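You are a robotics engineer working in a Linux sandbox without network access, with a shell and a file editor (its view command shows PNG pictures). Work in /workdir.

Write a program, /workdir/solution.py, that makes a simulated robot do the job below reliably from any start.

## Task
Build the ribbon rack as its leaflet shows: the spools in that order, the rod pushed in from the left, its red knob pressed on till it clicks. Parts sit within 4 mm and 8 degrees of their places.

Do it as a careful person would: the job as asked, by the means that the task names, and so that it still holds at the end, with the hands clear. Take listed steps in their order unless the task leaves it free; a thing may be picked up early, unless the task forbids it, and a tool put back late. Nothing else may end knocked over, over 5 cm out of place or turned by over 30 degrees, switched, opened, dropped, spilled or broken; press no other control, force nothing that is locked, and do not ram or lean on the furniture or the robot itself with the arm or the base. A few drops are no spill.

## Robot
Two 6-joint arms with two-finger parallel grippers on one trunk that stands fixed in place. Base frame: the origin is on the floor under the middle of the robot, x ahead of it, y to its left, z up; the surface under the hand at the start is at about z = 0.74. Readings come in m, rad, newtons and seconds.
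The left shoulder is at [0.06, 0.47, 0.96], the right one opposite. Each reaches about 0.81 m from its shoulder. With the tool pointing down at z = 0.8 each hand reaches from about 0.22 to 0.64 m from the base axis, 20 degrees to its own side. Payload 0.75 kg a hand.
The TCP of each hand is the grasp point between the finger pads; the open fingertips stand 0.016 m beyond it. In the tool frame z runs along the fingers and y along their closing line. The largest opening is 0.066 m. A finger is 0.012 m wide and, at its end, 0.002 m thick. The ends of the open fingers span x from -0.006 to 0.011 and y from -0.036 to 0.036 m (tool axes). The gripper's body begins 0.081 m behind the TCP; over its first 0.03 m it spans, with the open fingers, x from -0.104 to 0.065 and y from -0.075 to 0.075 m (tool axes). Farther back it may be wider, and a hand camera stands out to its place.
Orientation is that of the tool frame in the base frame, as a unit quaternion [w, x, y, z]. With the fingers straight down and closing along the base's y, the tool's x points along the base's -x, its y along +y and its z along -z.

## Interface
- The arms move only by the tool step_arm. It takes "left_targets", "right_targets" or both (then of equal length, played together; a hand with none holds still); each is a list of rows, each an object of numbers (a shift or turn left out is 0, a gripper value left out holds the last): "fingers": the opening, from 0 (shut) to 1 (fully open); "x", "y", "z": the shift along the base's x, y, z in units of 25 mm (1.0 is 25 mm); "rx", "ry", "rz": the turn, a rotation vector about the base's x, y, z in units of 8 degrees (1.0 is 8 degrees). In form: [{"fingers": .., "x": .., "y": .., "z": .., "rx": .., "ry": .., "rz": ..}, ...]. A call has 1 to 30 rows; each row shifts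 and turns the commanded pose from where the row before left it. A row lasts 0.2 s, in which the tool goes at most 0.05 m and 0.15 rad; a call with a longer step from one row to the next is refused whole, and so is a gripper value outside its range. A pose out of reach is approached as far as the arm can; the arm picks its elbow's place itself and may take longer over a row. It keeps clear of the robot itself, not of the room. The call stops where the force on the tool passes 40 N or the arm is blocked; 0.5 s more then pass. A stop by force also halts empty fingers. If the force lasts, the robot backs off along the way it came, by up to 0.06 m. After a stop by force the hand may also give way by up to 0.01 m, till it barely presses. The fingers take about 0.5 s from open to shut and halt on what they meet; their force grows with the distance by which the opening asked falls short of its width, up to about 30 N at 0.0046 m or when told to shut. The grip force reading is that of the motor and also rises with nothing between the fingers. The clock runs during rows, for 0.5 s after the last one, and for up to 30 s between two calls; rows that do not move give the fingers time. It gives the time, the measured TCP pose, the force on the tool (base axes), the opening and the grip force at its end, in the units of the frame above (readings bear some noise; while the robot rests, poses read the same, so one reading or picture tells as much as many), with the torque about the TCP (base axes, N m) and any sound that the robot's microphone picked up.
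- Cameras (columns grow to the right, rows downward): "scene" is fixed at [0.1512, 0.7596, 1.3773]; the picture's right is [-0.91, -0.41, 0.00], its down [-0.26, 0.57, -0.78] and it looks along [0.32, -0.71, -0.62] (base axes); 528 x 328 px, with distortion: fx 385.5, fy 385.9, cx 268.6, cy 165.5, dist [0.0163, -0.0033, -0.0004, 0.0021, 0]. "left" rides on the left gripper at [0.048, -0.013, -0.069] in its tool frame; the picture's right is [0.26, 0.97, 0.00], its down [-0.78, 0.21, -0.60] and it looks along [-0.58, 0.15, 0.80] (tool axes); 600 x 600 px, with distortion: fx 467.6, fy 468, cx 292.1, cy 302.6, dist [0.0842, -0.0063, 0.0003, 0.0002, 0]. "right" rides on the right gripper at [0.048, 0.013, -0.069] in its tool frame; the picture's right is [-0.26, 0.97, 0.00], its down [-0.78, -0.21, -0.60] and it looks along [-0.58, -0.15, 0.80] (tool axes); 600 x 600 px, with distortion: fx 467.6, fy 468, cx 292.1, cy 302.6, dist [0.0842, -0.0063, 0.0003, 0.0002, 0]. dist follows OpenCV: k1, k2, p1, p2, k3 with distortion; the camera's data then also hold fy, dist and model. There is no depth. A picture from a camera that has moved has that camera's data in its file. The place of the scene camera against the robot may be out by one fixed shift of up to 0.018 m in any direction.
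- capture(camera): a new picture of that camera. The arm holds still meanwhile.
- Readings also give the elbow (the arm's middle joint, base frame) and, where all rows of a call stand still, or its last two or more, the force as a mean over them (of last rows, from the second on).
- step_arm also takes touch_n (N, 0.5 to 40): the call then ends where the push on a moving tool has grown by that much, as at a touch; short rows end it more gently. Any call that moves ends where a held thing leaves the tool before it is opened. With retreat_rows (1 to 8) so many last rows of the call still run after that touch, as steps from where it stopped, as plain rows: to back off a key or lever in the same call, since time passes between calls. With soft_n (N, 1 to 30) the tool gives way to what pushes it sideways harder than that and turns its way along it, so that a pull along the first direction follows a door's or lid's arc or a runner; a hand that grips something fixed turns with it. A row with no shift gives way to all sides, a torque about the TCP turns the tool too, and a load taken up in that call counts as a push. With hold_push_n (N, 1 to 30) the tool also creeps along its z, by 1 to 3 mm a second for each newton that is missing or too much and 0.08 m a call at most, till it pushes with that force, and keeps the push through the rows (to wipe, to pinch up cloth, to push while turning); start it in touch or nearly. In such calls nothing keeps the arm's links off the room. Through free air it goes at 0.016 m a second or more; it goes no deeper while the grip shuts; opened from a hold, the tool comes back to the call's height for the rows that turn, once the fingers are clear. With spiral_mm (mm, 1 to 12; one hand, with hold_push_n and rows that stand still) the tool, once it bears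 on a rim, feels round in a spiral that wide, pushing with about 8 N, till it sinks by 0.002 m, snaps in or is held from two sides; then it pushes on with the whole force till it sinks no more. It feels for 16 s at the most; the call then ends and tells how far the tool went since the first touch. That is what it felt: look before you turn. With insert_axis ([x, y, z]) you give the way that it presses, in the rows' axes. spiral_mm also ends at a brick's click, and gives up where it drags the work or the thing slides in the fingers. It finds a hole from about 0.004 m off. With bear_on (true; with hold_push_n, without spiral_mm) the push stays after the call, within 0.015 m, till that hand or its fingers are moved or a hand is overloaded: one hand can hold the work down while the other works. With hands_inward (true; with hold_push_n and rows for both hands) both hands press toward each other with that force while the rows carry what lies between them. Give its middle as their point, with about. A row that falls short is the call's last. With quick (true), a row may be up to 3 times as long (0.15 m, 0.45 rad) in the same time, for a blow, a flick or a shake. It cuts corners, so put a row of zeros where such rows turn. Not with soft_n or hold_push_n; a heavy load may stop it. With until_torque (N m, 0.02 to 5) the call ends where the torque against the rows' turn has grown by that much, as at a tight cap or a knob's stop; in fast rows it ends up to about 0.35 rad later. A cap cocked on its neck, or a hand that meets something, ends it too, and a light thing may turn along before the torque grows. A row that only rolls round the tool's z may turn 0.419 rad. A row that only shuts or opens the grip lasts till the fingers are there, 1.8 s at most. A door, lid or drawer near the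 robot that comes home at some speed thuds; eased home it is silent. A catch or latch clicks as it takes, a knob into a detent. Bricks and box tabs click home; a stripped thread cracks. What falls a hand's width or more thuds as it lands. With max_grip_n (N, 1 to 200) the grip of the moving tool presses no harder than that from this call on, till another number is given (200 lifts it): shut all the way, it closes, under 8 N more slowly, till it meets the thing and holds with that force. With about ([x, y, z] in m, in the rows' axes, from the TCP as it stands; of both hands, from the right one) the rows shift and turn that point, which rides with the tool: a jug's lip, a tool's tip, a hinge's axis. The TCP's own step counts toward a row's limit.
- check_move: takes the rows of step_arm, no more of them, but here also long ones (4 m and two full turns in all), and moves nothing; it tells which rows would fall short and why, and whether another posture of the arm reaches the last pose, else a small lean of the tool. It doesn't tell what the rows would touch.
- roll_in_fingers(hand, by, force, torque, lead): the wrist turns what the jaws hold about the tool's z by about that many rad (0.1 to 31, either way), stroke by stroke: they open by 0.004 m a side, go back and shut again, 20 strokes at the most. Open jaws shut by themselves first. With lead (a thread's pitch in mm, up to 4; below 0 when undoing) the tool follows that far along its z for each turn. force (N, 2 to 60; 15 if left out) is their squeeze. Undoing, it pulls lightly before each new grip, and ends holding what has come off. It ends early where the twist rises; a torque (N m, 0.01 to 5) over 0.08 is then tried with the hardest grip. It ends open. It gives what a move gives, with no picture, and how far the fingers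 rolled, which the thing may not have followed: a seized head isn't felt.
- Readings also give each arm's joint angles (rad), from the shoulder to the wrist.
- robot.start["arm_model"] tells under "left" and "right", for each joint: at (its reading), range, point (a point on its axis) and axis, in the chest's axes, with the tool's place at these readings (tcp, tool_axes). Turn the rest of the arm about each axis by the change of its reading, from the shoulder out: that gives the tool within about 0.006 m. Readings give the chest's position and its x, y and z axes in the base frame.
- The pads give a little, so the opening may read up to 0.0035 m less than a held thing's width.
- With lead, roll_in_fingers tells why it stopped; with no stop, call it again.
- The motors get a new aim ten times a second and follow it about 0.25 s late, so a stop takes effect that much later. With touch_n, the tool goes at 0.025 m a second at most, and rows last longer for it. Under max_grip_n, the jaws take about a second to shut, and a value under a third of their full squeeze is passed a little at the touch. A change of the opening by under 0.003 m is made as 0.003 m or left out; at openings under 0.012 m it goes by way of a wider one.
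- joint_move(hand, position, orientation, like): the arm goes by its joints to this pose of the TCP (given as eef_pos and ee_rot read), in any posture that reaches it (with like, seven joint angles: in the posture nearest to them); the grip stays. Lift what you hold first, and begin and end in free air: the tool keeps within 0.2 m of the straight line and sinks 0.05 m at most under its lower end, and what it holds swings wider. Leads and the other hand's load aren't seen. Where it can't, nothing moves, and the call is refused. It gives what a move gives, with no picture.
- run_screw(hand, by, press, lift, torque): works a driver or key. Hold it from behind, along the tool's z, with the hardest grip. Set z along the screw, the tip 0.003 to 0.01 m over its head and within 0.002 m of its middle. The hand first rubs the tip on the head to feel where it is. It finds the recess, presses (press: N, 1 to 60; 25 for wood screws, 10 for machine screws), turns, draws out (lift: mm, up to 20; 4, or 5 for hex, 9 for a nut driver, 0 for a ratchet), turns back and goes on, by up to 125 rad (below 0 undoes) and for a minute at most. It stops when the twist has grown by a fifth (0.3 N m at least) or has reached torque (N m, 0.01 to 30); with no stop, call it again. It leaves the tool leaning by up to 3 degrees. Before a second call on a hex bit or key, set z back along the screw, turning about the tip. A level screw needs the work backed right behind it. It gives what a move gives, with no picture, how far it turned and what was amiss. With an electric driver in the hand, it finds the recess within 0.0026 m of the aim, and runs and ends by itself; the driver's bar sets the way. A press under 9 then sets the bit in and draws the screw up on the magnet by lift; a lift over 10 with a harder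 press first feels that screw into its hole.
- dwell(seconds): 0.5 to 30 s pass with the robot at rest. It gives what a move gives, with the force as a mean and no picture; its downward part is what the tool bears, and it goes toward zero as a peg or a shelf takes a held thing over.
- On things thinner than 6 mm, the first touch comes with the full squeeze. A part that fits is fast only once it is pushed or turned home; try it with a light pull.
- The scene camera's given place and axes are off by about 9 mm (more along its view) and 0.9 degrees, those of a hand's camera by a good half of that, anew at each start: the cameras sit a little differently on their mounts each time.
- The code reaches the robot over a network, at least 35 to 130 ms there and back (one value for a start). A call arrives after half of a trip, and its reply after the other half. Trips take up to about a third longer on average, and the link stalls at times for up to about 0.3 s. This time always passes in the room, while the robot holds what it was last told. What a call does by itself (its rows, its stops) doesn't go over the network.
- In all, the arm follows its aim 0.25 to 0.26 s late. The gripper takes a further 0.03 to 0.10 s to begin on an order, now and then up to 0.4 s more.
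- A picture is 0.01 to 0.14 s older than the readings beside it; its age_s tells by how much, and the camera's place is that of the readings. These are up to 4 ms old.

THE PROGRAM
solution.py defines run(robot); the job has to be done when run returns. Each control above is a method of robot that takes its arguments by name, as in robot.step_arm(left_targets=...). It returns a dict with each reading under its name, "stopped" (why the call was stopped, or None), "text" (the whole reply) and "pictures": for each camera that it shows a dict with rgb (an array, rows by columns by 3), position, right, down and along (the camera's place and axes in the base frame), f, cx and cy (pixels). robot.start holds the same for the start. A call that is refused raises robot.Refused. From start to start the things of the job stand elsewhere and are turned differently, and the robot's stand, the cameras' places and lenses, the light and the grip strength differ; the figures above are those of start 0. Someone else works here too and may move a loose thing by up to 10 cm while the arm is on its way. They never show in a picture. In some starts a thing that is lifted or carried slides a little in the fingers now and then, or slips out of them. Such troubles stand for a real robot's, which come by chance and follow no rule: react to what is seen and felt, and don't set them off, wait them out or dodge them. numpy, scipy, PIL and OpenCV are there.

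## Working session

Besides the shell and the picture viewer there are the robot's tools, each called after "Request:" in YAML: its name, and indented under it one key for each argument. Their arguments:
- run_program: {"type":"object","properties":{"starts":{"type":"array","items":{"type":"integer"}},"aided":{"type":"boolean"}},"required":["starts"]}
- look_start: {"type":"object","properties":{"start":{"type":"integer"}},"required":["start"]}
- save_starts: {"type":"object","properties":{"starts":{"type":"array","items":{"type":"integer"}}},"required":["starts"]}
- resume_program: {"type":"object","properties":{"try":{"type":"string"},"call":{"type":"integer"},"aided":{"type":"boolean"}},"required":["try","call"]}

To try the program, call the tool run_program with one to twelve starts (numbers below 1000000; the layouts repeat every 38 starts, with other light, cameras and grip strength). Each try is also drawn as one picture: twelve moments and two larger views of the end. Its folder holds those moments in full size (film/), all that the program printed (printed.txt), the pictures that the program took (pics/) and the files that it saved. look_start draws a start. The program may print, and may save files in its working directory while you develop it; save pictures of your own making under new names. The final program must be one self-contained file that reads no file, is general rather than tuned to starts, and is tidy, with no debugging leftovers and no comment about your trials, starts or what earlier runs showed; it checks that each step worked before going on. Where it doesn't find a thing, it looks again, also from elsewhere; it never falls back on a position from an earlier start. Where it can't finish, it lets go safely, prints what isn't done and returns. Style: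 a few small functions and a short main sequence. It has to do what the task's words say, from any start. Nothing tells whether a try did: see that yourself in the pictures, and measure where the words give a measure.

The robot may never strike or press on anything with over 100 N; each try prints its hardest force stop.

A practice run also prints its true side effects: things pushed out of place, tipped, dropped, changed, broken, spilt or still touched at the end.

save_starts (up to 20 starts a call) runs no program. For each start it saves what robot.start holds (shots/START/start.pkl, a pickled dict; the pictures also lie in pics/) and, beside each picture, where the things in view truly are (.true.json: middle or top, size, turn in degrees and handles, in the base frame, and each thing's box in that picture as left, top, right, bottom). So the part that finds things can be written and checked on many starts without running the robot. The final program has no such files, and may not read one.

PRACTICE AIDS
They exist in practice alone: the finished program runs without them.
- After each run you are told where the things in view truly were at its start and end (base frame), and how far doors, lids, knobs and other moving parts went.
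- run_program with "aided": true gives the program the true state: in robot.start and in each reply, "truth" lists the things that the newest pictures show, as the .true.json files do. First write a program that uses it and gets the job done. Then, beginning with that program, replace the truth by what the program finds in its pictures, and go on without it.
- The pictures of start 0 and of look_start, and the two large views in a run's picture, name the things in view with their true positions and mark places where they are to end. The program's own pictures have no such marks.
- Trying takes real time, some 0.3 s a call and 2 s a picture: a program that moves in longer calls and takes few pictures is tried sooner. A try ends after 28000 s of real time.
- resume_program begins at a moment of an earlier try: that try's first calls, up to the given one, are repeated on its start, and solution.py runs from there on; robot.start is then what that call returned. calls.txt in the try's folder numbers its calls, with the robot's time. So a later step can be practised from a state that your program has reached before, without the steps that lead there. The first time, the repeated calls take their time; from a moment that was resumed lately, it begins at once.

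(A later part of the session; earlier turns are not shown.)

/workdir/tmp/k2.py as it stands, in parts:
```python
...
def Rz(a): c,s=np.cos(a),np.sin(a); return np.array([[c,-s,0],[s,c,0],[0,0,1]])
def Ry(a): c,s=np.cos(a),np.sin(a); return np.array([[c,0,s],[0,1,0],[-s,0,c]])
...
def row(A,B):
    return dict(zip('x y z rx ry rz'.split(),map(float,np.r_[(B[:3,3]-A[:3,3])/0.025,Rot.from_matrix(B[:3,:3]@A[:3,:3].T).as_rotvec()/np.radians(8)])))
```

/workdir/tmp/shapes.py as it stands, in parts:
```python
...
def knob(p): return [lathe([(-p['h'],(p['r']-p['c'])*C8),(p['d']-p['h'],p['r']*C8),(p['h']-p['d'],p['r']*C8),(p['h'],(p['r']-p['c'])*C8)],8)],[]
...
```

View /workdir/tmp/plate.png

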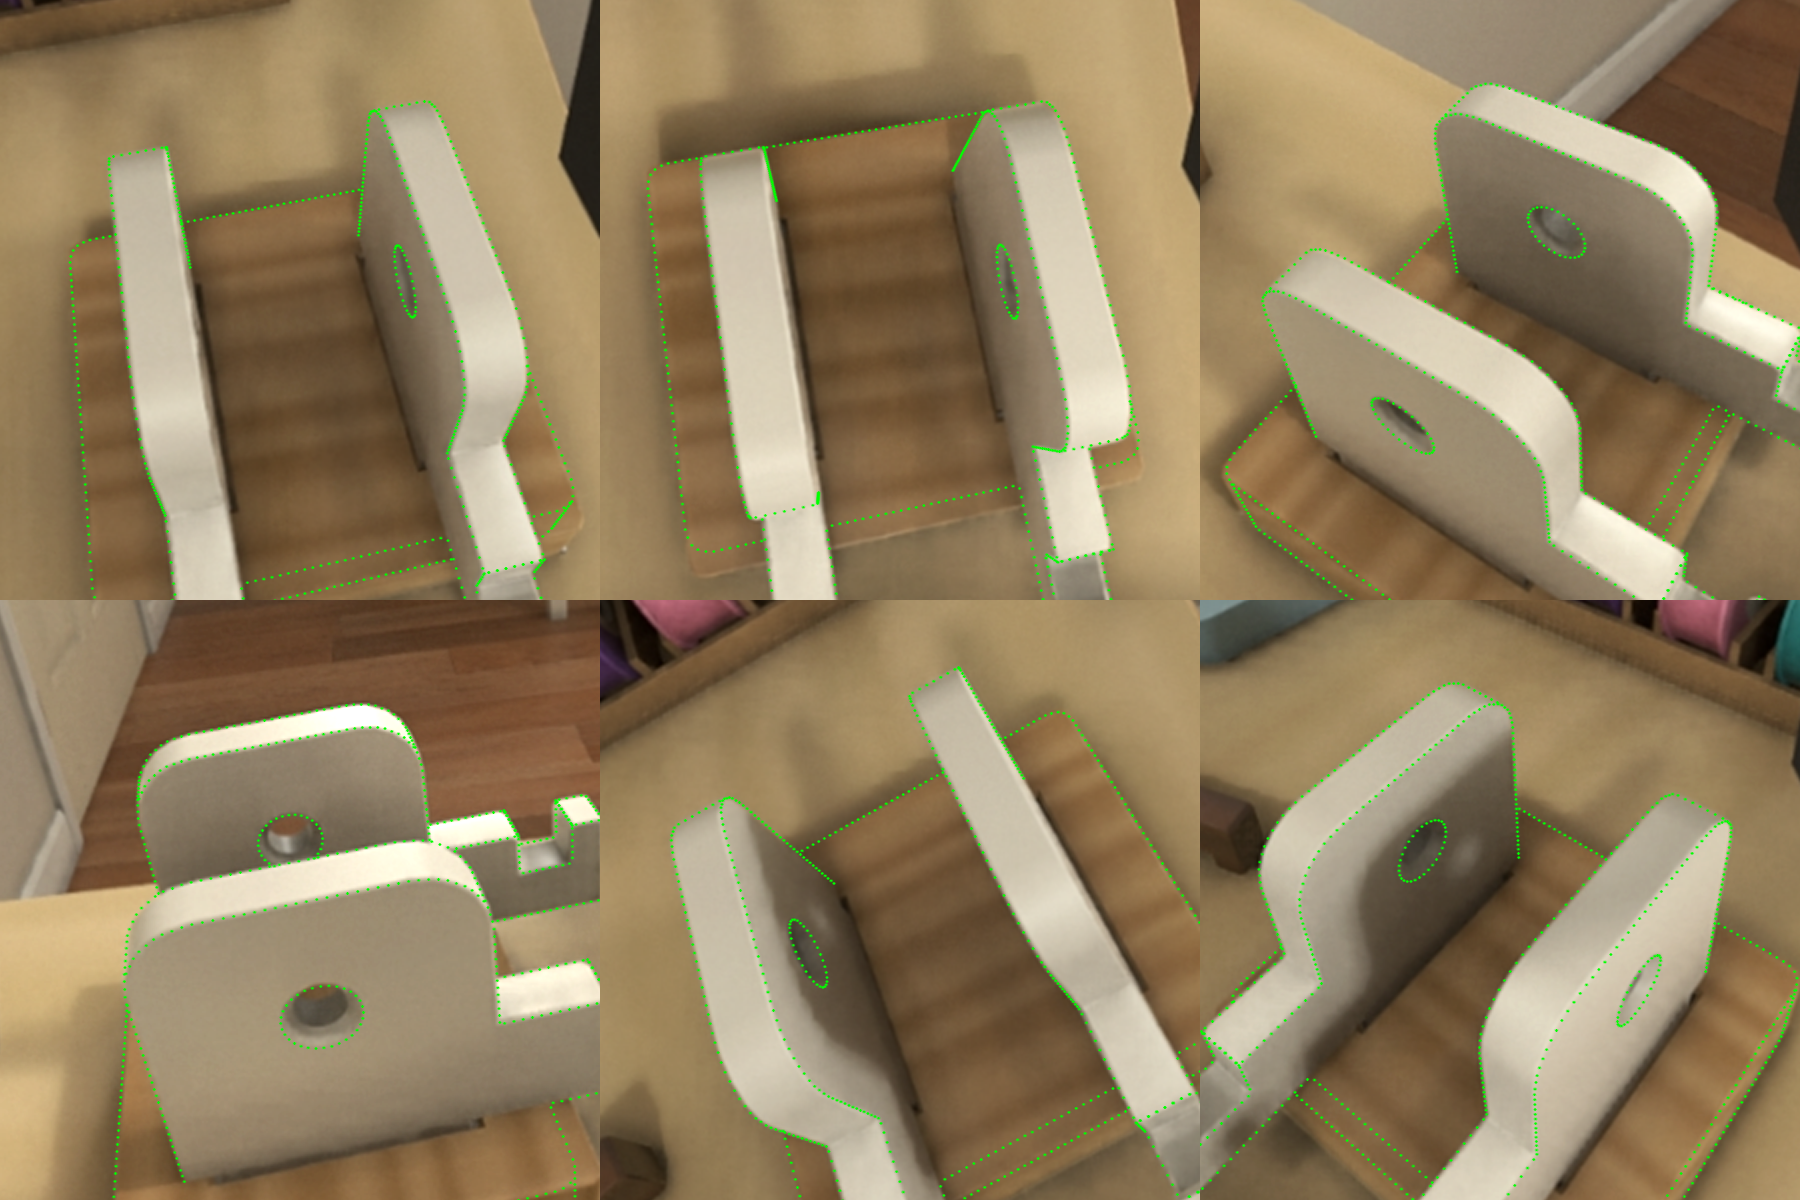

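View /workdir/tmp/a.png

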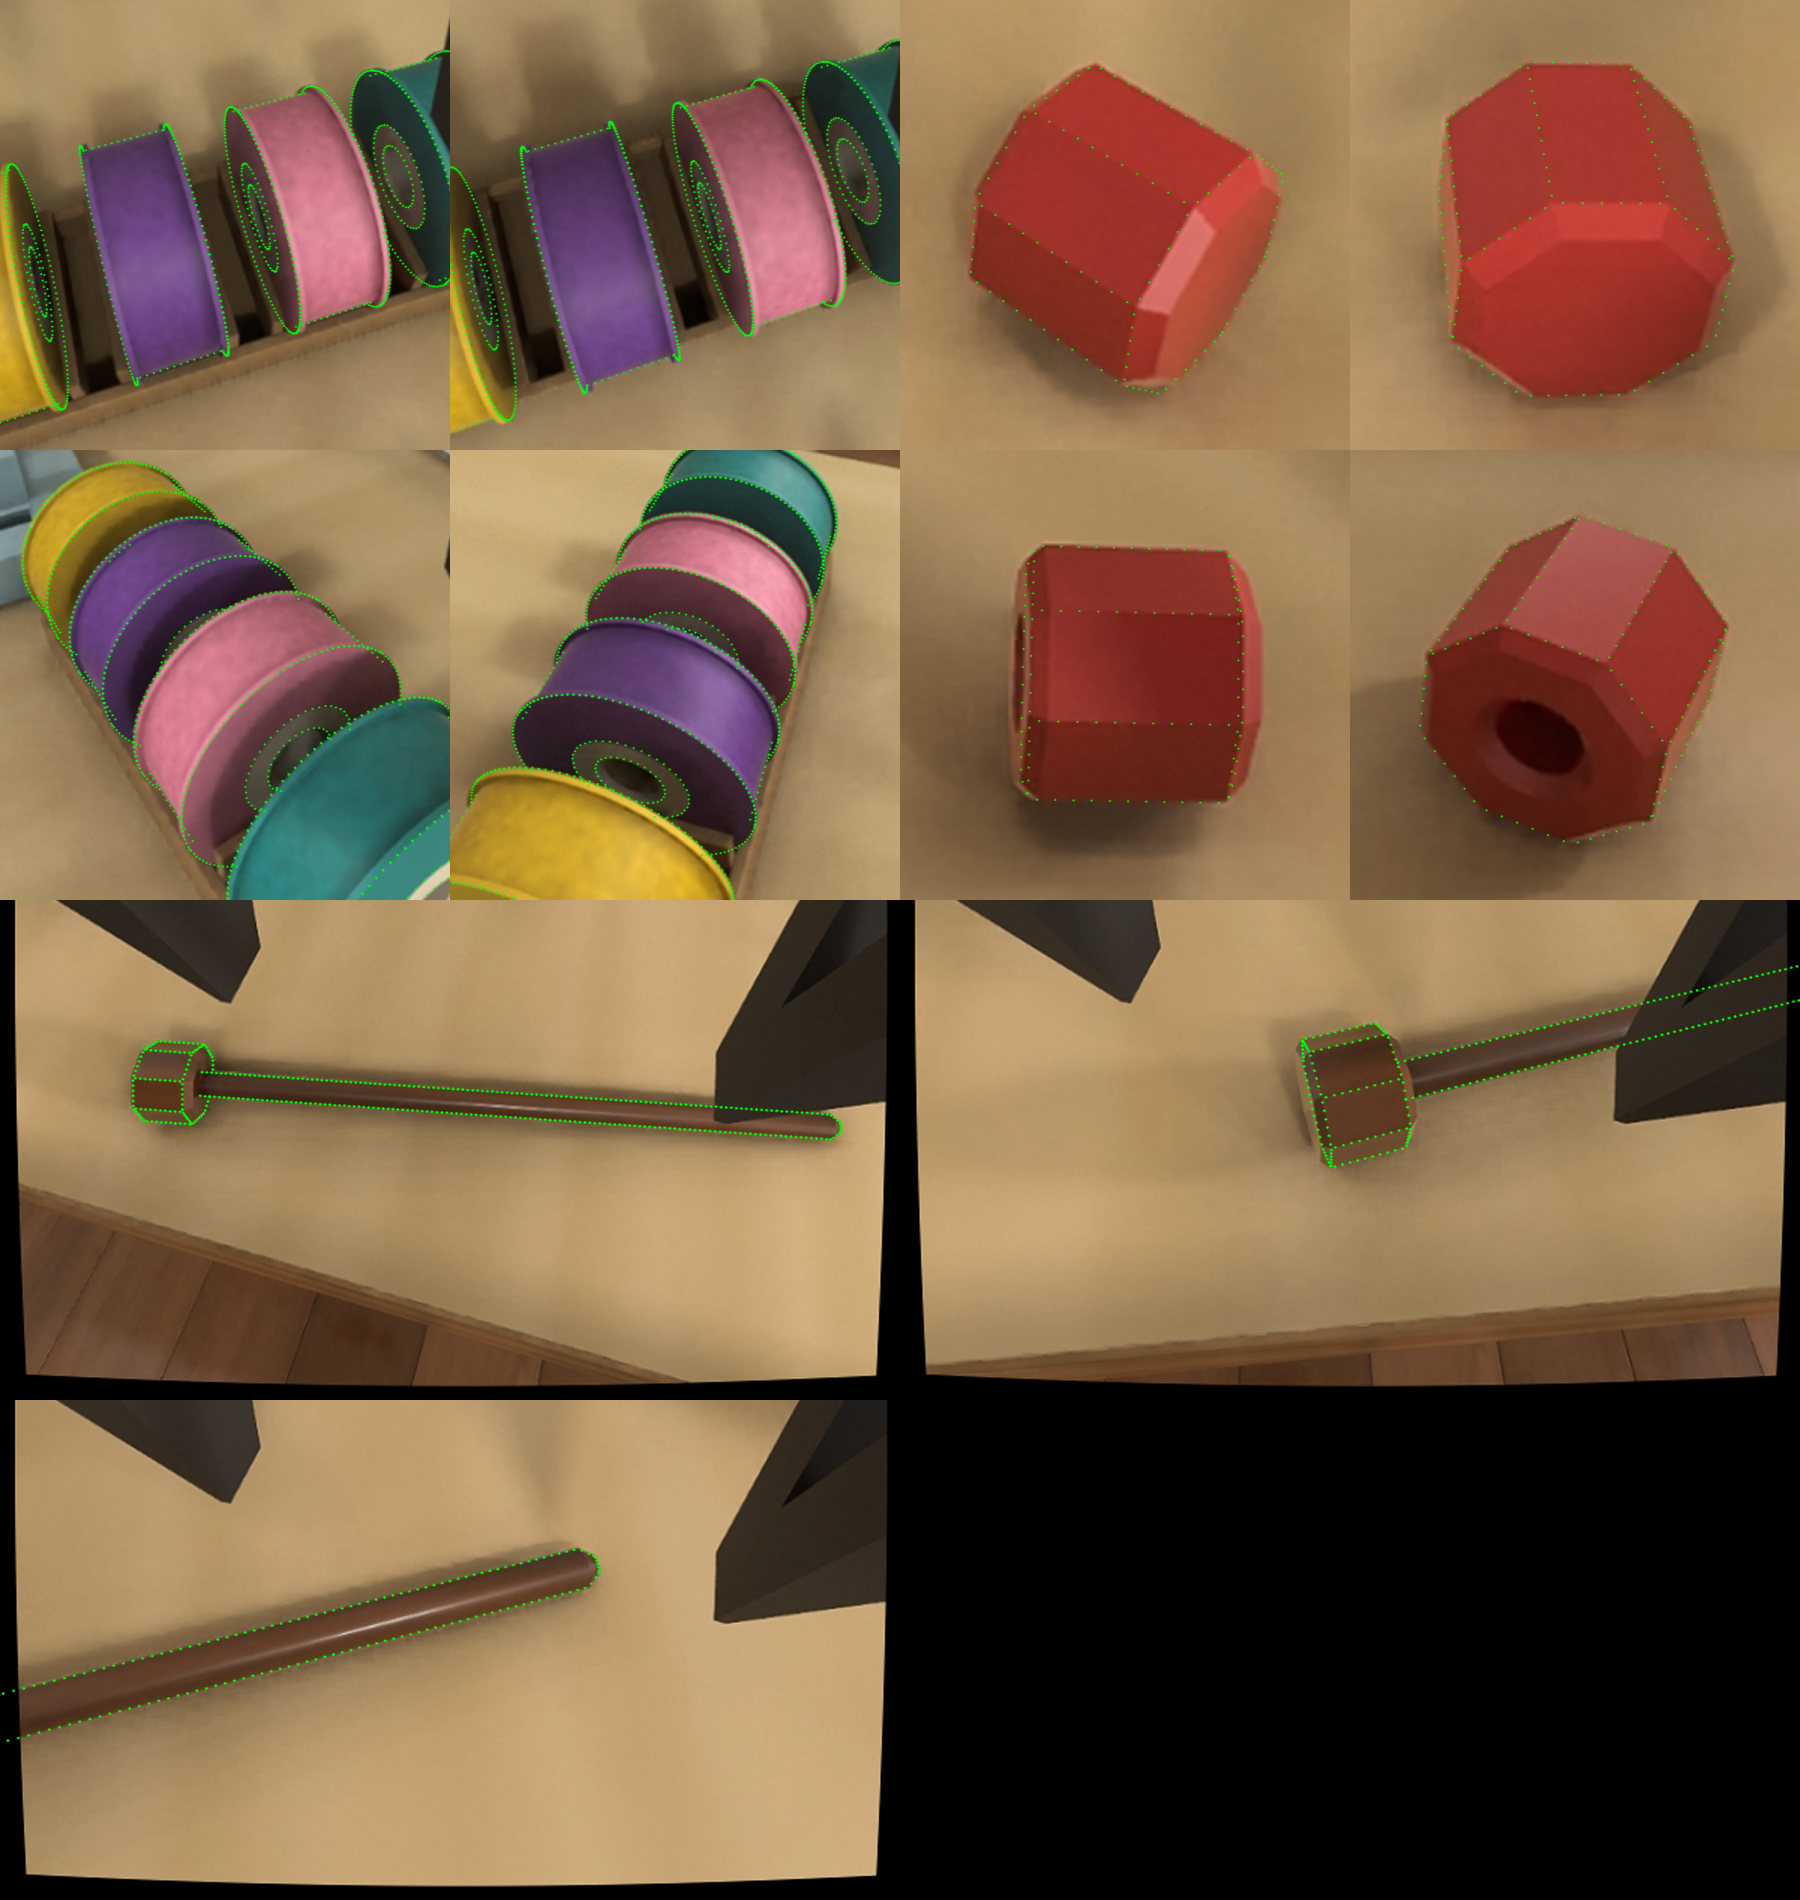

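```bash
cd /workdir; cat tmp/k2.py - > solution.py <<'E'
import re,time
def run(robot):
    def P(x,y,z,yaw,tilt):
        T=np.eye(4); T[:3,3]=(x,y,z); T[:3,:3]=Rz(np.radians(yaw))@Ry(np.pi-np.radians(tilt)); return T
    robot.joint_move(hand='left',position=[0.3,0.45,1.0],orientation=[0,0,1,0])
    T0=P(0.35,-0.2,0.9,0,0)
    robot.joint_move(hand='right',position=list(T0[:3,3]),orientation=[0,0,1,0])
    t=time.time()
    for fing in (1,0.4):
      robot.step_arm(right_targets=[dict(fingers=fing)])
      for y,z,yaw,tilt in [(-0.1,z,yaw,tilt) for z in (0.755,0.82,0.9,1.0) for yaw,tilt in ((0,0),(0,20),(0,40),(90,0),(90,30),(45,25))]+[(y,0.755,90,0) for y in (-0.35,-0.25,0.0)]+[(-0.1,0.755,180,0),(-0.1,0.755,0,-20)]:
        if fing<1 and yaw!=90: continue
        A=P(0.36,y,z,yaw,tilt); xs=np.arange(0.34,0.09,-0.01); Ts=[T0,A]+[P(x,y,z,yaw,tilt) for x in xs]
        c=robot.check_move(right_targets=[row(a,b) for a,b in zip(Ts,Ts[1:])])
        m=re.search(r'\(row (\d+): (.*?); short by ([\d.]+)',c['text'])
        print(fing,y,z,yaw,tilt,(round(0.36-0.01*int(m[1]),3),m[2],m[3]) if m else c['text'][:80])
E
```

```text
(no output)
```

Request:
run_program:
  starts: [8]
  aided: true

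```text
start 8: the program ran to its end; ended at 7 s after 44 calls; force stops 0; side effects: none; picture: runs/009_start8/film.png
truly, at the start (base frame, m): end plate middle [0.296, -0.297, 0.779], turned -83.0 degrees; end plate middle [0.302, -0.345, 0.779], turned -83.0 degrees; measuring bar middle [0.267, -0.145, 0.749], turned -68.0 degrees; ribbon spool middle [0.457, -0.272, 0.771], turned -172.0 degrees; ribbon spool middle [0.447, -0.2, 0.771], turned -172.0 degrees; ribbon spool middle [0.463, -0.307, 0.771], turned -172.0 degrees; ribbon spool middle [0.452, -0.236, 0.771], turned -172.0 degrees; ribbon rod middle [0.222, 0.138, 0.748], turned 102.0 degrees; rod knob middle [0.412, 0.145, 0.751], turned 125.0 degrees; ribbon rack base middle [0.393, -0.055, 0.762], turned -90.0 degrees; slotted holder middle [0.317, -0.319, 0.75], turned -83.0 degrees; card reel holder middle [0.455, -0.254, 0.751], turned -82.0 degrees; spool pin middle [0.285, 0.34, 0.781], turned 0.0 degrees; cone holder middle [0.395, 0.335, 0.76], turned 0.0 degrees; ribbon rack leaflet middle [0.679, -0.031, 0.873], turned -86.0 degrees; spool pin middle [0.285, 0.38, 0.781], turned 0.0 degrees
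truly, at the end (base frame, m): end plate middle [0.296, -0.297, 0.779], turned -83.0 degrees; end plate middle [0.302, -0.345, 0.779], turned -83.0 degrees; measuring bar middle [0.267, -0.145, 0.749], turned -68.0 degrees; ribbon spool middle [0.457, -0.272, 0.771], turned -172.0 degrees; ribbon spool middle [0.447, -0.2, 0.771], turned -172.0 degrees; ribbon spool middle [0.452, -0.236, 0.771], turned -172.0 degrees; ribbon rod middle [0.222, 0.138, 0.748], turned 102.0 degrees; rod knob middle [0.412, 0.145, 0.751], turned 125.0 degrees; card reel holder middle [0.455, -0.254, 0.751], turned -82.0 degrees; slotted holder middle [0.317, -0.319, 0.75], turned -83.0 degrees; ribbon rack base middle [0.393, -0.055, 0.762], turned -90.0 degrees; spool pin middle [0.285, 0.42, 0.781], turned 0.0 degrees; pin holder middle [0.285, 0.38, 0.751], turned -90.0 degrees; cone holder middle [0.39, 0.415, 0.76], turned 0.0 degrees; cone holder middle [0.47, 0.385, 0.76], turned 0.0 degrees; guide bar middle [0.283, 0.61, 0.746], turned -90.0 degrees
1 -0.1 0.755 0 0 (0.23, "the arm would meet the robot's body", '0.01')
1 -0.1 0.755 0 20 (0.26, "the arm would meet the robot's body", '0.008')
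1 -0.1 0.755 0 40 (0.28, "the arm would meet the robot's body", '0.01')
1 -0.1 0.755 90 0 (0.25, "the arm would meet the robot's body", '0.004')
1 -0.1 0.755 90 30 (0.25, "the arm would meet the robot's body", '0.004')
1 -0.1 0.755 45 25 (0.26, "the arm would meet the robot's body", '0.008')
1 -0.1 0.82 0 0 (0.18, "the arm would meet the robot's body", '0.012')
1 -0.1 0.82 0 20 (0.19, "the arm would meet the robot's body", '0.011')
1 -0.1 0.82 0 40 (0.21, "the arm would meet the robot's body", '0.008')
1 -0.1 0.82 90 0 (0.22, "the arm would meet the robot's body", '0.007')
1 -0.1 0.82 90 30 (0.22, "the arm would meet the robot's body", '0.012')
1 -0.1 0.82 45 25 (0.22, "the arm would meet the robot's body", '0.012')
1 -0.1 0.9 0 0 every row is in reach
1 -0.1 0.9 0 20 every row is in reach
1 -0.1 0.9 0 40 every row is in reach
1 -0.1 0.9 90 0 every row is in reach
1 -0.1 0.9 90 30 every row is in reach
1 -0.1 0.9 45 25 every row is in reach
1 -0.1 1.0 0 0 every row is in reach
1 -0.1 1.0 0 20 every row is in reach
1 -0.1 1.0 0 40 every row is in reach
1 -0.1 1.0 90 0 every row is in reach
1 -0.1 1.0 90 30 every row is in reach
1 -0.1 1.0 45 25 every row is in reach
1 -0.35 0.755 90 0 (0.25, "the arm would meet the robot's body", '0.004')
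1 -0.25 0.755 90 0 (0.25, "the arm would meet the robot's body", '0.004')
1 0.0 0.755 90 0 (0.25, "the arm would meet the robot's body", '0.004')
1 -0.1 0.755 180 0 (0.2, "the arm would meet the robot's body", '0.006')
1 -0.1 0.755 0 -20 (0.18, "the arm would meet the robot's body", '0.009')
0.4 -0.1 0.755 90 0 (0.25, "the arm would meet the robot's body", '0.004')
0.4 -0.1 0.755 90 30 (0.25, "the arm would meet the robot's body", '0.004')
0.4 -0.1 0.82 90 0 (0.2, "the arm would meet the robot's body", '0.007')
0.4 -0.1 0.82 90 30 (0.2, "the arm would meet the robot's body", '0.012')
0.4 -0.1 0.9 90 0 every row is in reach
0.4 -0.1 0.9 90 30 every row is in reach
0.4 -0.1 1.0 90 0 every row is in reach
0.4 -0.1 1.0 90 30 every row is in reach
0.4 -0.35 0.755 90 0 (0.25, "the arm would meet the robot's body", '0.004')
0.4 -0.25 0.755 90 0 (0.25, "the arm would meet the robot's body", '0.004')
0.4 0.0 0.755 90 0 (0.25, "the arm would meet the robot's body", '0.004')
```

```bash
cd /workdir; cat tmp/k2.py - > solution.py <<'E'
import re,time,pickle
def run(robot):
    def P(x,y,z,yaw,tilt,lean):
        T=np.eye(4); T[:3,3]=(x,y,z); T[:3,:3]=Ry(np.radians(lean))@Rz(np.radians(yaw))@Ry(np.pi-np.radians(tilt)); return T
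    robot.joint_move(hand='left',position=[0.3,0.45,1.0],orientation=[0,0,1,0])
    T0=P(0.35,-0.2,0.9,0,0,0)
    robot.joint_move(hand='right',position=list(T0[:3,3]),orientation=[0,0,1,0])
    robot.step_arm(right_targets=[dict(fingers=0.45)]); out=[]
    C=[(z,90,t,l) for z in (0.763,0.79,0.82) for t,l in ((0,0),(0,10),(0,20),(0,30),(0,40),(20,20),(20,30),(-20,20))]+[(0.763,y,0,l) for y in (78,102,60,45,-90) for l in (0,20,30)]+[(z,y,t,0) for z in (0.78,0.8,0.84,0.86) for y,t in ((0,0),(0,25),(30,10),(90,0))]
    for z,yaw,tilt,lean in C:
        y=-0.15
        A=P(0.31,y,z,yaw,tilt,lean); xs=0.31-0.007*np.arange(1,29); Ts=[T0,A]+[P(x,y,z,yaw,tilt,lean) for x in xs]
        c=robot.check_move(right_targets=[row(a,b) for a,b in zip(Ts,Ts[1:])])
        m=re.search(r'\(row (\d+): (.*?); short by ([\d.]+)',c['text'])
        if m: out.append((P(0.31-0.007*(int(m[1])-1),y,z,yaw,tilt,lean),z,yaw,tilt,lean,m[2]))
        else: print(z,yaw,tilt,lean,'free')
    pickle.dump(out,open('lim.pkl','wb'))
E
```

```text
(no output)
```

Request:
run_program:
  starts: [8]
  aided: true

```text
start 8: the program ran to its end; ended at 7 s after 58 calls; force stops 0; side effects: none; picture: runs/010_start8/film.png
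truly, at the start (base frame, m): end plate middle [0.296, -0.297, 0.779], turned -83.0 degrees; end plate middle [0.302, -0.345, 0.779], turned -83.0 degrees; measuring bar middle [0.267, -0.145, 0.749], turned -68.0 degrees; ribbon spool middle [0.457, -0.272, 0.771], turned -172.0 degrees; ribbon spool middle [0.447, -0.2, 0.771], turned -172.0 degrees; ribbon spool middle [0.463, -0.307, 0.771], turned -172.0 degrees; ribbon spool middle [0.452, -0.236, 0.771], turned -172.0 degrees; ribbon rod middle [0.222, 0.138, 0.748], turned 102.0 degrees; rod knob middle [0.412, 0.145, 0.751], turned 125.0 degrees; ribbon rack base middle [0.393, -0.055, 0.762], turned -90.0 degrees; slotted holder middle [0.317, -0.319, 0.75], turned -83.0 degrees; card reel holder middle [0.455, -0.254, 0.751], turned -82.0 degrees; spool pin middle [0.285, 0.34, 0.781], turned 0.0 degrees; cone holder middle [0.395, 0.335, 0.76], turned 0.0 degrees; ribbon rack leaflet middle [0.679, -0.031, 0.873], turned -86.0 degrees; spool pin middle [0.285, 0.38, 0.781], turned 0.0 degrees
truly, at the end (base frame, m): end plate middle [0.296, -0.297, 0.779], turned -83.0 degrees; end plate middle [0.302, -0.345, 0.779], turned -83.0 degrees; measuring bar middle [0.267, -0.145, 0.749], turned -68.0 degrees; ribbon spool middle [0.457, -0.272, 0.771], turned -172.0 degrees; ribbon spool middle [0.447, -0.2, 0.771], turned -172.0 degrees; ribbon spool middle [0.452, -0.236, 0.771], turned -172.0 degrees; ribbon rod middle [0.222, 0.138, 0.748], turned 102.0 degrees; rod knob middle [0.412, 0.145, 0.751], turned 125.0 degrees; card reel holder middle [0.455, -0.254, 0.751], turned -82.0 degrees; slotted holder middle [0.317, -0.319, 0.75], turned -83.0 degrees; ribbon rack base middle [0.393, -0.055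, 0.762], turned -90.0 degrees; spool pin middle [0.285, 0.42, 0.781], turned 0.0 degrees; pin holder middle [0.285, 0.38, 0.751], turned -90.0 degrees; cone holder middle [0.39, 0.415, 0.76], turned 0.0 degrees; cone holder middle [0.47, 0.385, 0.76], turned 0.0 degrees; guide bar middle [0.283, 0.61, 0.746], turned -90.0 degrees
0.86 0 0 0 free
0.86 0 25 0 free
0.86 30 10 0 free
0.86 90 0 0 free
```

```bash
cd /workdir; python3 - <<'E'
import pickle,glob,json,numpy as np
d=sorted(glob.glob('runs/*_start8'))[-1]
print(' | '.join('%.3f %d %d %d: %.3f%s'%(z,yaw,t,l,T[0,3],'' if 'body' in w else w) for T,z,yaw,t,l,w in pickle.load(open(d+'/lim.pkl','rb'))))
for s in range(38):
    T={}
    for f in glob.glob(f'shots/{s}/pics/*.true.json'):
        for t in json.load(open(f))['things']: T[t['name']]=t
    r=T['ribbon rod']; hx=r['centre'][0]+0.096*np.cos(np.radians(r['yaw']))
    if hx<0.265 or T['measuring bar']['centre'][0]<0.27: print(s,'head %.3f'%hx,r['yaw'],'bar',T['measuring bar']['centre'][0],T['measuring bar']['yaw'])
E
```

```text
0.763 90 0 0: 0.247 | 0.763 90 0 10: 0.205 | 0.763 90 0 20: 0.198 | 0.763 90 0 30: 0.191 | 0.763 90 0 40: 0.191 | 0.763 90 20 20: 0.198 | 0.763 90 20 30: 0.198 | 0.763 90 -20 20: 0.198 | 0.790 90 0 0: 0.212 | 0.790 90 0 10: 0.205 | 0.790 90 0 20: 0.198 | 0.790 90 0 30: 0.198 | 0.790 90 0 40: 0.198 | 0.790 90 20 20: 0.198 | 0.790 90 20 30: 0.198 | 0.790 90 -20 20: 0.198 | 0.820 90 0 0: 0.205 | 0.820 90 0 10: 0.198 | 0.820 90 0 20: 0.198 | 0.820 90 0 30: 0.198 | 0.820 90 0 40: 0.198 | 0.820 90 20 20: 0.198 | 0.820 90 20 30: 0.198 | 0.820 90 -20 20: 0.198 | 0.763 78 0 0: 0.240 | 0.763 78 0 20: 0.198 | 0.763 78 0 30: 0.198 | 0.763 102 0 0: 0.247 | 0.763 102 0 20: 0.198 | 0.763 102 0 30: 0.191 | 0.763 60 0 0: 0.233 | 0.763 60 0 20: 0.205 |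 0.763 60 0 30: 0.198 | 0.763 45 0 0: 0.226 | 0.763 45 0 20: 0.198 | 0.763 45 0 30: 0.191 | 0.763 -90 0 0: 0.247 | 0.763 -90 0 20: 0.198 | 0.763 -90 0 30: 0.191 | 0.780 0 0 0: 0.198 | 0.780 0 25 0: 0.268 | 0.780 30 10 0: 0.226 | 0.780 90 0 0: 0.212 | 0.800 0 0 0: 0.191 | 0.800 0 25 0: 0.219 | 0.800 30 10 0: 0.212 | 0.800 90 0 0: 0.212 | 0.840 0 0 0: 0.184 | 0.840 0 25 0: 0.184 | 0.840 30 10 0: 0.191 | 0.840 90 0 0: 0.191
5 head 0.246 101.0 bar 0.286 49.0
6 head 0.258 99.0 bar 0.301 -71.0
8 head 0.202 102.0 bar 0.267 -68.0
13 head 0.229 112.0 bar 0.369 178.0
14 head 0.253 84.0 bar 0.298 -95.0
16 head 0.256 92.0 bar 0.246 -56.0
18 head 0.299 80.0 bar 0.266 -117.0
19 head 0.211 96.0 bar 0.244 126.0
22 head 0.261 86.0 bar 0.314 -82.0
25 head 0.294 89.0 bar 0.245 -97.0
27 head 0.243 87.0 bar 0.292 -133.0
28 head 0.210 104.0 bar 0.218 -102.0
29 head 0.259 99.0 bar 0.285 -127.0
30 head 0.243 112.0 bar 0.315 79.0
32 head 0.263 91.0 bar 0.239 -99.0
33 head 0.265 81.0 bar 0.258 84.0
36 head 0.254 93.0 bar 0.301 127.0
```

```bash
cd /workdir; python3 -c "
import pickle; print({k:round(float(v),2) for k,v in pickle.load(open('tmp/base_cal.pkl','rb'))[0].items()})"
mkdir -p src; cat > src/a_geometry.py <<'E'
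"""Builds the ribbon rack: end plates, measuring bar, spools, rod and knob.

The hand cameras find each part by its colour and outline. One Kalman filter holds the parts' poses
together with the errors of the arms' joints and camera mounts, so every picture also calibrates the
arm that took it. A part that no single hand can both fetch and fit is set down between the arms and
taken again. Lengths are in metres, but shapes and shifts are written in millimetres.
"""
import cv2
import numpy as np
from numpy.linalg import inv, norm
from scipy.spatial import ConvexHull
from scipy.spatial.transform import Rotation

MM = 0.001
DEG = np.pi / 180
TABLE = 0.74


class Trouble(Exception):
    """A step did not work out."""


# ---------------------------------------------------------------- poses

def pose(position, rotation=np.eye(3)):
    T = np.zeros(np.broadcast_shapes(np.shape(position)[:-1], np.shape(rotation)[:-2]) + (4, 4))
    T[..., :3, :3], T[..., :3, 3], T[..., 3, 3] = rotation, position, 1
    return T


def shift(x=0, y=0, z=0):
    return pose(np.array([x, y, z]) * MM)


def spin(axis, angle):
    i = 'xyz'.index(axis)
    j, k = (i + 1) % 3, (i + 2) % 3
    R = np.zeros(np.shape(angle) + (3, 3))
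    R[..., i, i] = 1
    R[..., j, j] = R[..., k, k] = np.cos(angle)
    R[..., k, j], R[..., j, k] = np.sin(angle), -np.sin(angle)
    return R


def turn(axis, degrees):
    return pose(np.zeros(3), spin(axis, np.asarray(degrees) * DEG))


def twist(step):
    return pose(step[..., :3], Rotation.from_rotvec(step[..., 3:]).as_matrix())


def between(A, B):
    """The shift and rotation vector that lead from A to B, in A's axes."""
    T = inv(A) @ B
    return np.r_[T[:3, 3], Rotation.from_matrix(T[:3, :3]).as_rotvec()]


def adjoint(T):
    R = T[:3, :3]
    return np.block([[R, np.cross(T[:3, 3], R.T).T], [np.zeros((3, 3)), R]])


def carry(T, points):
    return points @ np.swapaxes(T[..., :3, :3], -1, -2) + T[..., None, :3, 3]


def unit(v):
    return v / (norm(v, axis=-1, keepdims=True) + 1e-12)


def dot(a, b):
    return np.sum(a * b, -1)


def doubt(T, frame, mm, degrees):
    """Covariance of pose T, from standard deviations along and about the axes of a frame."""
    A = adjoint(inv(T) @ frame) * np.r_[np.multiply(mm, [MM] * 3), np.multiply(degrees, [DEG] * 3)]
    return A @ A.T


# ---------------------------------------------------------------- shapes

class Shape:
    """Convex solids and printed loops, with sample points along all their edges."""

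    def __init__(self, solids, loops=(), gap=2.0):
        self.solids = [np.array(corners, float) * MM for corners in solids]
        self.corners = np.concatenate(self.solids)
        self.planes, edges = [], []
        for corners in self.solids:
            hull = ConvexHull(corners)
            normals = hull.equations[:, :3]
            self.planes.append(np.unique(hull.equations.round(6), axis=0))
            edges += [(*corners[np.delete(hull.simplices[face], k)], normals[face], normals[other])
                      for (face, k), other in np.ndenumerate(hull.neighbors)
                      if other > face and normals[face] @ normals[other] < 0.9999]
        for loop, normal in loops:
            loop = np.array(loop, float) * MM
            edges += [(a, b, normal, normal) for a, b in zip(loop, np.roll(loop, 1, 0))]
        samples = []
        for a, b, one, two in edges:
            count = max(1, round(norm(b - a) / (gap * MM)))
            samples += [(a + (b - a) * (i + 0.5) / count, unit(b - a), one, two) for i in range(count)]
        points, along, one, two = np.swapaxes(samples, 0, 1)
        bend = dot(one, two)[:, None]
        printed = bend[:, 0] > 0.99999
        seam = (self.holds(points + 2e-4 * (one - unit(two - bend * one)))
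                | self.holds(points + 2e-4 * (two - unit(one - bend * two))))
        self.points, self.along, self.one, self.two, self.sharp = (
            x[printed | ~seam] for x in (points, along, one, two, printed | (bend[:, 0] < 0.8)))

    def holds(self, points):
        return np.any([(points @ p[:, :3].T + p[:, 3]).max(1) < 0 for p in self.planes], 0)

    def hides(self, eye, points, grow=-1e-4):
        hidden = np.zeros(len(points), bool)
        for planes in self.planes:
            a, b = (x @ planes[:, :3].T + planes[:, 3] - grow for x in (eye, points))
            cut = a / np.where(a == b, 1e-12, a - b)
            hidden |= np.where(b < a, cut, 0).max(1, initial=0) < np.where(b >= a, cut, 1).min(1, initial=1)
        return hidden

    def seen_from(self, eye):
        """Indices of the samples on visible edges, and which of them lie on an outline."""
        ray = unit(eye - self.points)
        a, b = dot(ray, self.one), dot(ray, self.two)
        index = np.flatnonzero((a * b < 0) | (self.sharp & (a > 0.05) & (b > 0.05)))
        index = index[~self.hides(eye, self.points[index])]
        return index, (a * b < 0)[index]


def prism(profile, axis, low, high):
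    return [np.insert(np.array(p, float), 'xyz'.index(axis), h) for h in (low, high) for p in profile]


def box(xs, ys, zs):
    return [(x, y, z) for x in xs for y in ys for z in zs]


def arc(centre, radius, first, last, count):
    angles = np.linspace(first, last, count) * DEG
    return list(np.c_[np.cos(angles), np.sin(angles)] * radius + centre)


def lathe(profile, sides, centre=(0, 0)):
    """A solid about the y axis, from (y, radius) pairs; it has a flat at the bottom."""
    half = 180 / sides
    return [(x, y, z) for y, radius in profile
            for x, z in arc(centre, radius / np.cos(half * DEG), half - 90, 270 - half, sides)]


def circle(y, radius):
    return lathe([(y, radius)], 20), (0, np.sign(y), 0)


def base_shape():
    rim = [p for k, corner in enumerate([(50, 100), (-50, 100), (-50, -100), (50, -100)])
           for p in arc(corner, 8, 90 * k, 90 * k + 90, 5)]
    solids = [prism(rim, 'z', 2, 20)] + [lathe([(-72, 4), (72, 4)], 16, (x, 25)) for x in (-4, 28)]
    for y in range(-72, 73, 36):
        a, b = max(y - 7.4, -77), min(y + 7.4, 77)
        solids.append(box((-11, 35), (a, b), (20, 39)) + box((-9, 33), (a + 3, b - 3), [44]))
    slots = [([(-10.5, s * 78.3, 20), (34.5, s * 78.3, 20), (34.5, s * 91.7, 20), (-10.5, s * 91.7, 20)], (0, 0, 1))
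             for s in (-1, 1)]
    return Shape(solids, slots, gap=3)


def plate_shape():
    body = [(28, -31), (-28, -31)] + arc((16.5, 11.4), 11.5, 0, 90, 6) + arc((-16.5, 11.4), 11.5, 90, 180, 6)
    tab = [(-21, -31), (21, -31), (21, -45), (19, -47), (-19, -47), (-21, -45)]
    arm = [box((a, b), (-5, 5), (-31, top)) for a, b, top in [(-46.7, -28, -9.5), (-58.3, -46.7, -19.3),
                                                              (-65, -58.3, -9.5)]]
    return Shape([prism(p, 'y', -5, 5) for p in (body, tab)] + arm, [circle(y, 6.5) for y in (-5, 5)])


def bar_shape():
    feet = [box((-5, 5), ys, (-9, -5)) for ys in [(-100, -91), (-79, 79), (91, 100)]]
    return Shape([box((-5, 5), (-100, 100), (-5, 9))] + feet)


def spool_shape():
    flanges = [lathe([(s * 10, 26.5), (s * 9, 26.5)], 48) for s in (-1, 1)]
    return Shape(flanges + [lathe([(-9, 25.5), (9, 25.5)], 48)], [circle(y, 13) for y in (-10, 10)], gap=3)


def octagon(half):
    return lathe([(-half, 9), (2 - half, 11), (half - 2, 11), (half, 9)], 8)


def finger_shape(opening, top=-70):
    """The two tapered fingers in the tool's frame, from their tips back to z = top."""
    k = (16 - top) / 50
    finger = np.array(box((-0.5, 9.8), (0, 1.3), [16])
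                      + box((-0.5 - 17 * k, 9.8 + 10 * k), (4.7 * k, 1.3 + 21.9 * k), [top]))
    return Shape([(finger + (0, opening / MM / 2 + 0.1, 0)) * (1, side, 1) for side in (-1, 1)])

E
cat > src/b_kinds.py <<'E'

# ---------------------------------------------------------------- the kit

PAD = shift(4.6, 0, 12)    # where the fingers bear on a part, in the tool's frame


def grips(closing, width, centre=(0, 0, 0), back=0, angles=range(0, 360, 5), lean=0, sides=(0, 180), final=True):
    """Tool poses in a part's frame that close along one of its axes.

    Angle 0 comes from above. Only a final grip may be used to fit the part into the rack.
    """
    frame = shift(*centre) @ turn('y', lean) @ {'x': turn('z', -90), 'y': np.eye(4), 'z': turn('x', 90)}[closing]
    return [(frame @ turn('z', side) @ turn('y', 180 - angle) @ shift(z=-back) @ inv(PAD), width * MM, final)
            for side in sides for angle in angles]


def leaning_grips(width, centres):
    """For long parts that lie so near the robot that an upright hand would not fit."""
    return [grip for centre in centres for lean in (-24, -12, 0, 12, 24)
            for grip in grips('x', width, centre, angles=(0, 10), lean=lean, final=False)]


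class Kind:
    """What is known of a sort of part. Its axes are those of the rack: x ahead, y left, z up.

    rests: how it can lie on the table, the upright way first
    keeps: for each axis, whether it must point as in the rack (1), may be reversed (2) or is free (0)
    entry: from where it slides into its place, in mm
    tilt: the tool's best tilt for it, in degrees
    """

    def __init__(self, shape, rests, keeps=(1, 1, 1), holds=(), entry=(0, 0, 0), tilt=0, nest=None):
        self.shape, self.rests, self.keeps, self.tilt, self.nest = shape, rests, keeps, tilt, nest
        self.entry = np.array(entry) * MM
        if holds:
            self.grips, self.widths, self.final = map(np.array, zip(*holds))
            change = self.grips[None] @ inv(self.grips)[:, None]
            alike = (self.misturn(change) < 0.01) & (norm(change[..., :3, 3], axis=-1) < 1e-4)
            self.unlike = np.where(alike, 0, np.inf)

    def misturn(self, T):
        """How far T turns the part, leaving out what its symmetry allows."""
        cosines = [(1 + 0 * T[..., i, i], T[..., i, i], abs(T[..., i, i]))[keep] for i, keep in enumerate(self.keeps)]
        return np.arccos(np.clip(np.min(cosines, 0), -1, 1))


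def lying(height, axis='x', degrees=0):
    return shift(z=TABLE / MM + height) @ turn(axis, degrees)


TILTS = range(-25, 51, 5)
BASE = Kind(base_shape(), [lying(0)])
PLATE = Kind(plate_shape(), [lying(47), lying(5, 'x', 90), lying(5, 'x', -90)],
             holds=grips('y', 10, back=13) + grips('x', 56, (0, 0, 4), final=False),
             entry=(0, 0, 20), tilt=10, nest=Shape([box((-40, 40), (-23, 23), (-51, -31))]))
BAR = Kind(bar_shape(), [lying(9), lying(5, 'y', 90), lying(5, 'y', -90)], (0, 2, 1),
           grips('x', 10, (0, 0, 2), angles=TILTS) + leaning_grips(10, [(0, y, 3) for y in (-55, 0, 55)]),
           entry=(0, 0, 18), tilt=15)
SPOOL = Kind(spool_shape(), [lying(26.5), lying(10, 'x', 90)], (0, 2, 0),
             grips('y', 20, back=17) + grips('x', 51, final=False),
             entry=(0, 0, 24), tilt=10, nest=Shape([box((-25, 25), (-19, 19), (-31, -9))]))
ROD = Kind(Shape([octagon(9), lathe([(-9, 3.8), (-198.5, 3.8), (-201, 1.8)], 12)]), [lying(11, 'x', 2)], (0, 1, 0),
           grips('x', 22, angles=range(15, 46, 5), sides=[0]) + leaning_grips(22, [(0, 0, 2)])
           + leaning_grips(7.6, [(0, y, 1.5) for y in (-60, -110)]),
           entry=(0, 200, 0), tilt=25)
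KNOB = Kind(Shape([octagon(10)], gap=1), [lying(11), lying(10, 'x', 90), lying(10, 'x', -90)], (0, 1, 0),
            grips('x', 22, angles=range(15, 51, 5), sides=[180]) + leaning_grips(22, [(0, 0, 2)])
            + grips('x', 22, final=False),
            entry=(0, -20, 0), tilt=25)

# The leaflet's steps: name, kind, colour and place in the base's frame.
STEPS = [('left end plate', PLATE, 'white', shift(12, 85, 51)),
         ('right end plate', PLATE, 'white', shift(12, -85, 51)),
         ('measuring bar', BAR, 'brown', shift(-40.5, 0, 36.7)),
         ('pink spool', SPOOL, 'pink', shift(12, 54, 51)),
         ('yellow spool', SPOOL, 'yellow', shift(12, 18, 51)),
         ('teal spool', SPOOL, 'teal', shift(12, -18, 51)),
         ('purple spool', SPOOL, 'purple', shift(12, -54, 51)),
         ('rod', ROD, 'brown', shift(12, 99, 51)),
         ('knob', KNOB, 'red', shift(12, -100, 51))]

# Mean and spread of log(red / green), log(green / blue) and log brightness, relative to the table top.
COLOURS = {'table': (0, 0, -0.1, 0.04, 0.05, 0.35), 'wood': (0.11, 0.11, -0.3, 0.04, 0.07, 0.3),
           'brown': (0.17, 0.02, -0.7, 0.07, 0.1, 0.25), 'white': (-0.09, -0.18, 0, 0.04, 0.06, 0.4),
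           'black': (-0.08, -0.2, -1.1, 0.08, 0.08, 0.25), 'blue': (-0.28, -0.3, -0.15, 0.07, 0.07, 0.4),
           'teal': (-0.8, -0.23, -0.5, 0.2, 0.08, 0.4), 'purple': (0.2, -0.72, -0.5, 0.1, 0.16, 0.4),
           'pink': (0.34, -0.36, -0.15, 0.1, 0.09, 0.35), 'yellow': (0.07, 0.75, -0.3, 0.07, 0.25, 0.4),
           'red': (0.78, -0.17, -0.65, 0.18, 0.1, 0.35)}

E
```

```text
{'W': 57.96, 'r': 7.9, 'z0': 2.26, 'h': 19.75, 'pitch': 36.03, 'w': 7.42, 'yo': 76.93, 'c': 3.02, 'cx': 1.89, 'ch': 38.98, 'H': 44.0, 'xc': 12.01, 'dl': 22.91, 'rr': 4.08, 'rx': 16.01, 'rz': 25.09, 's0': -10.62, 's1': 33.41, 'si': 78.45, 'so': 91.18}
```

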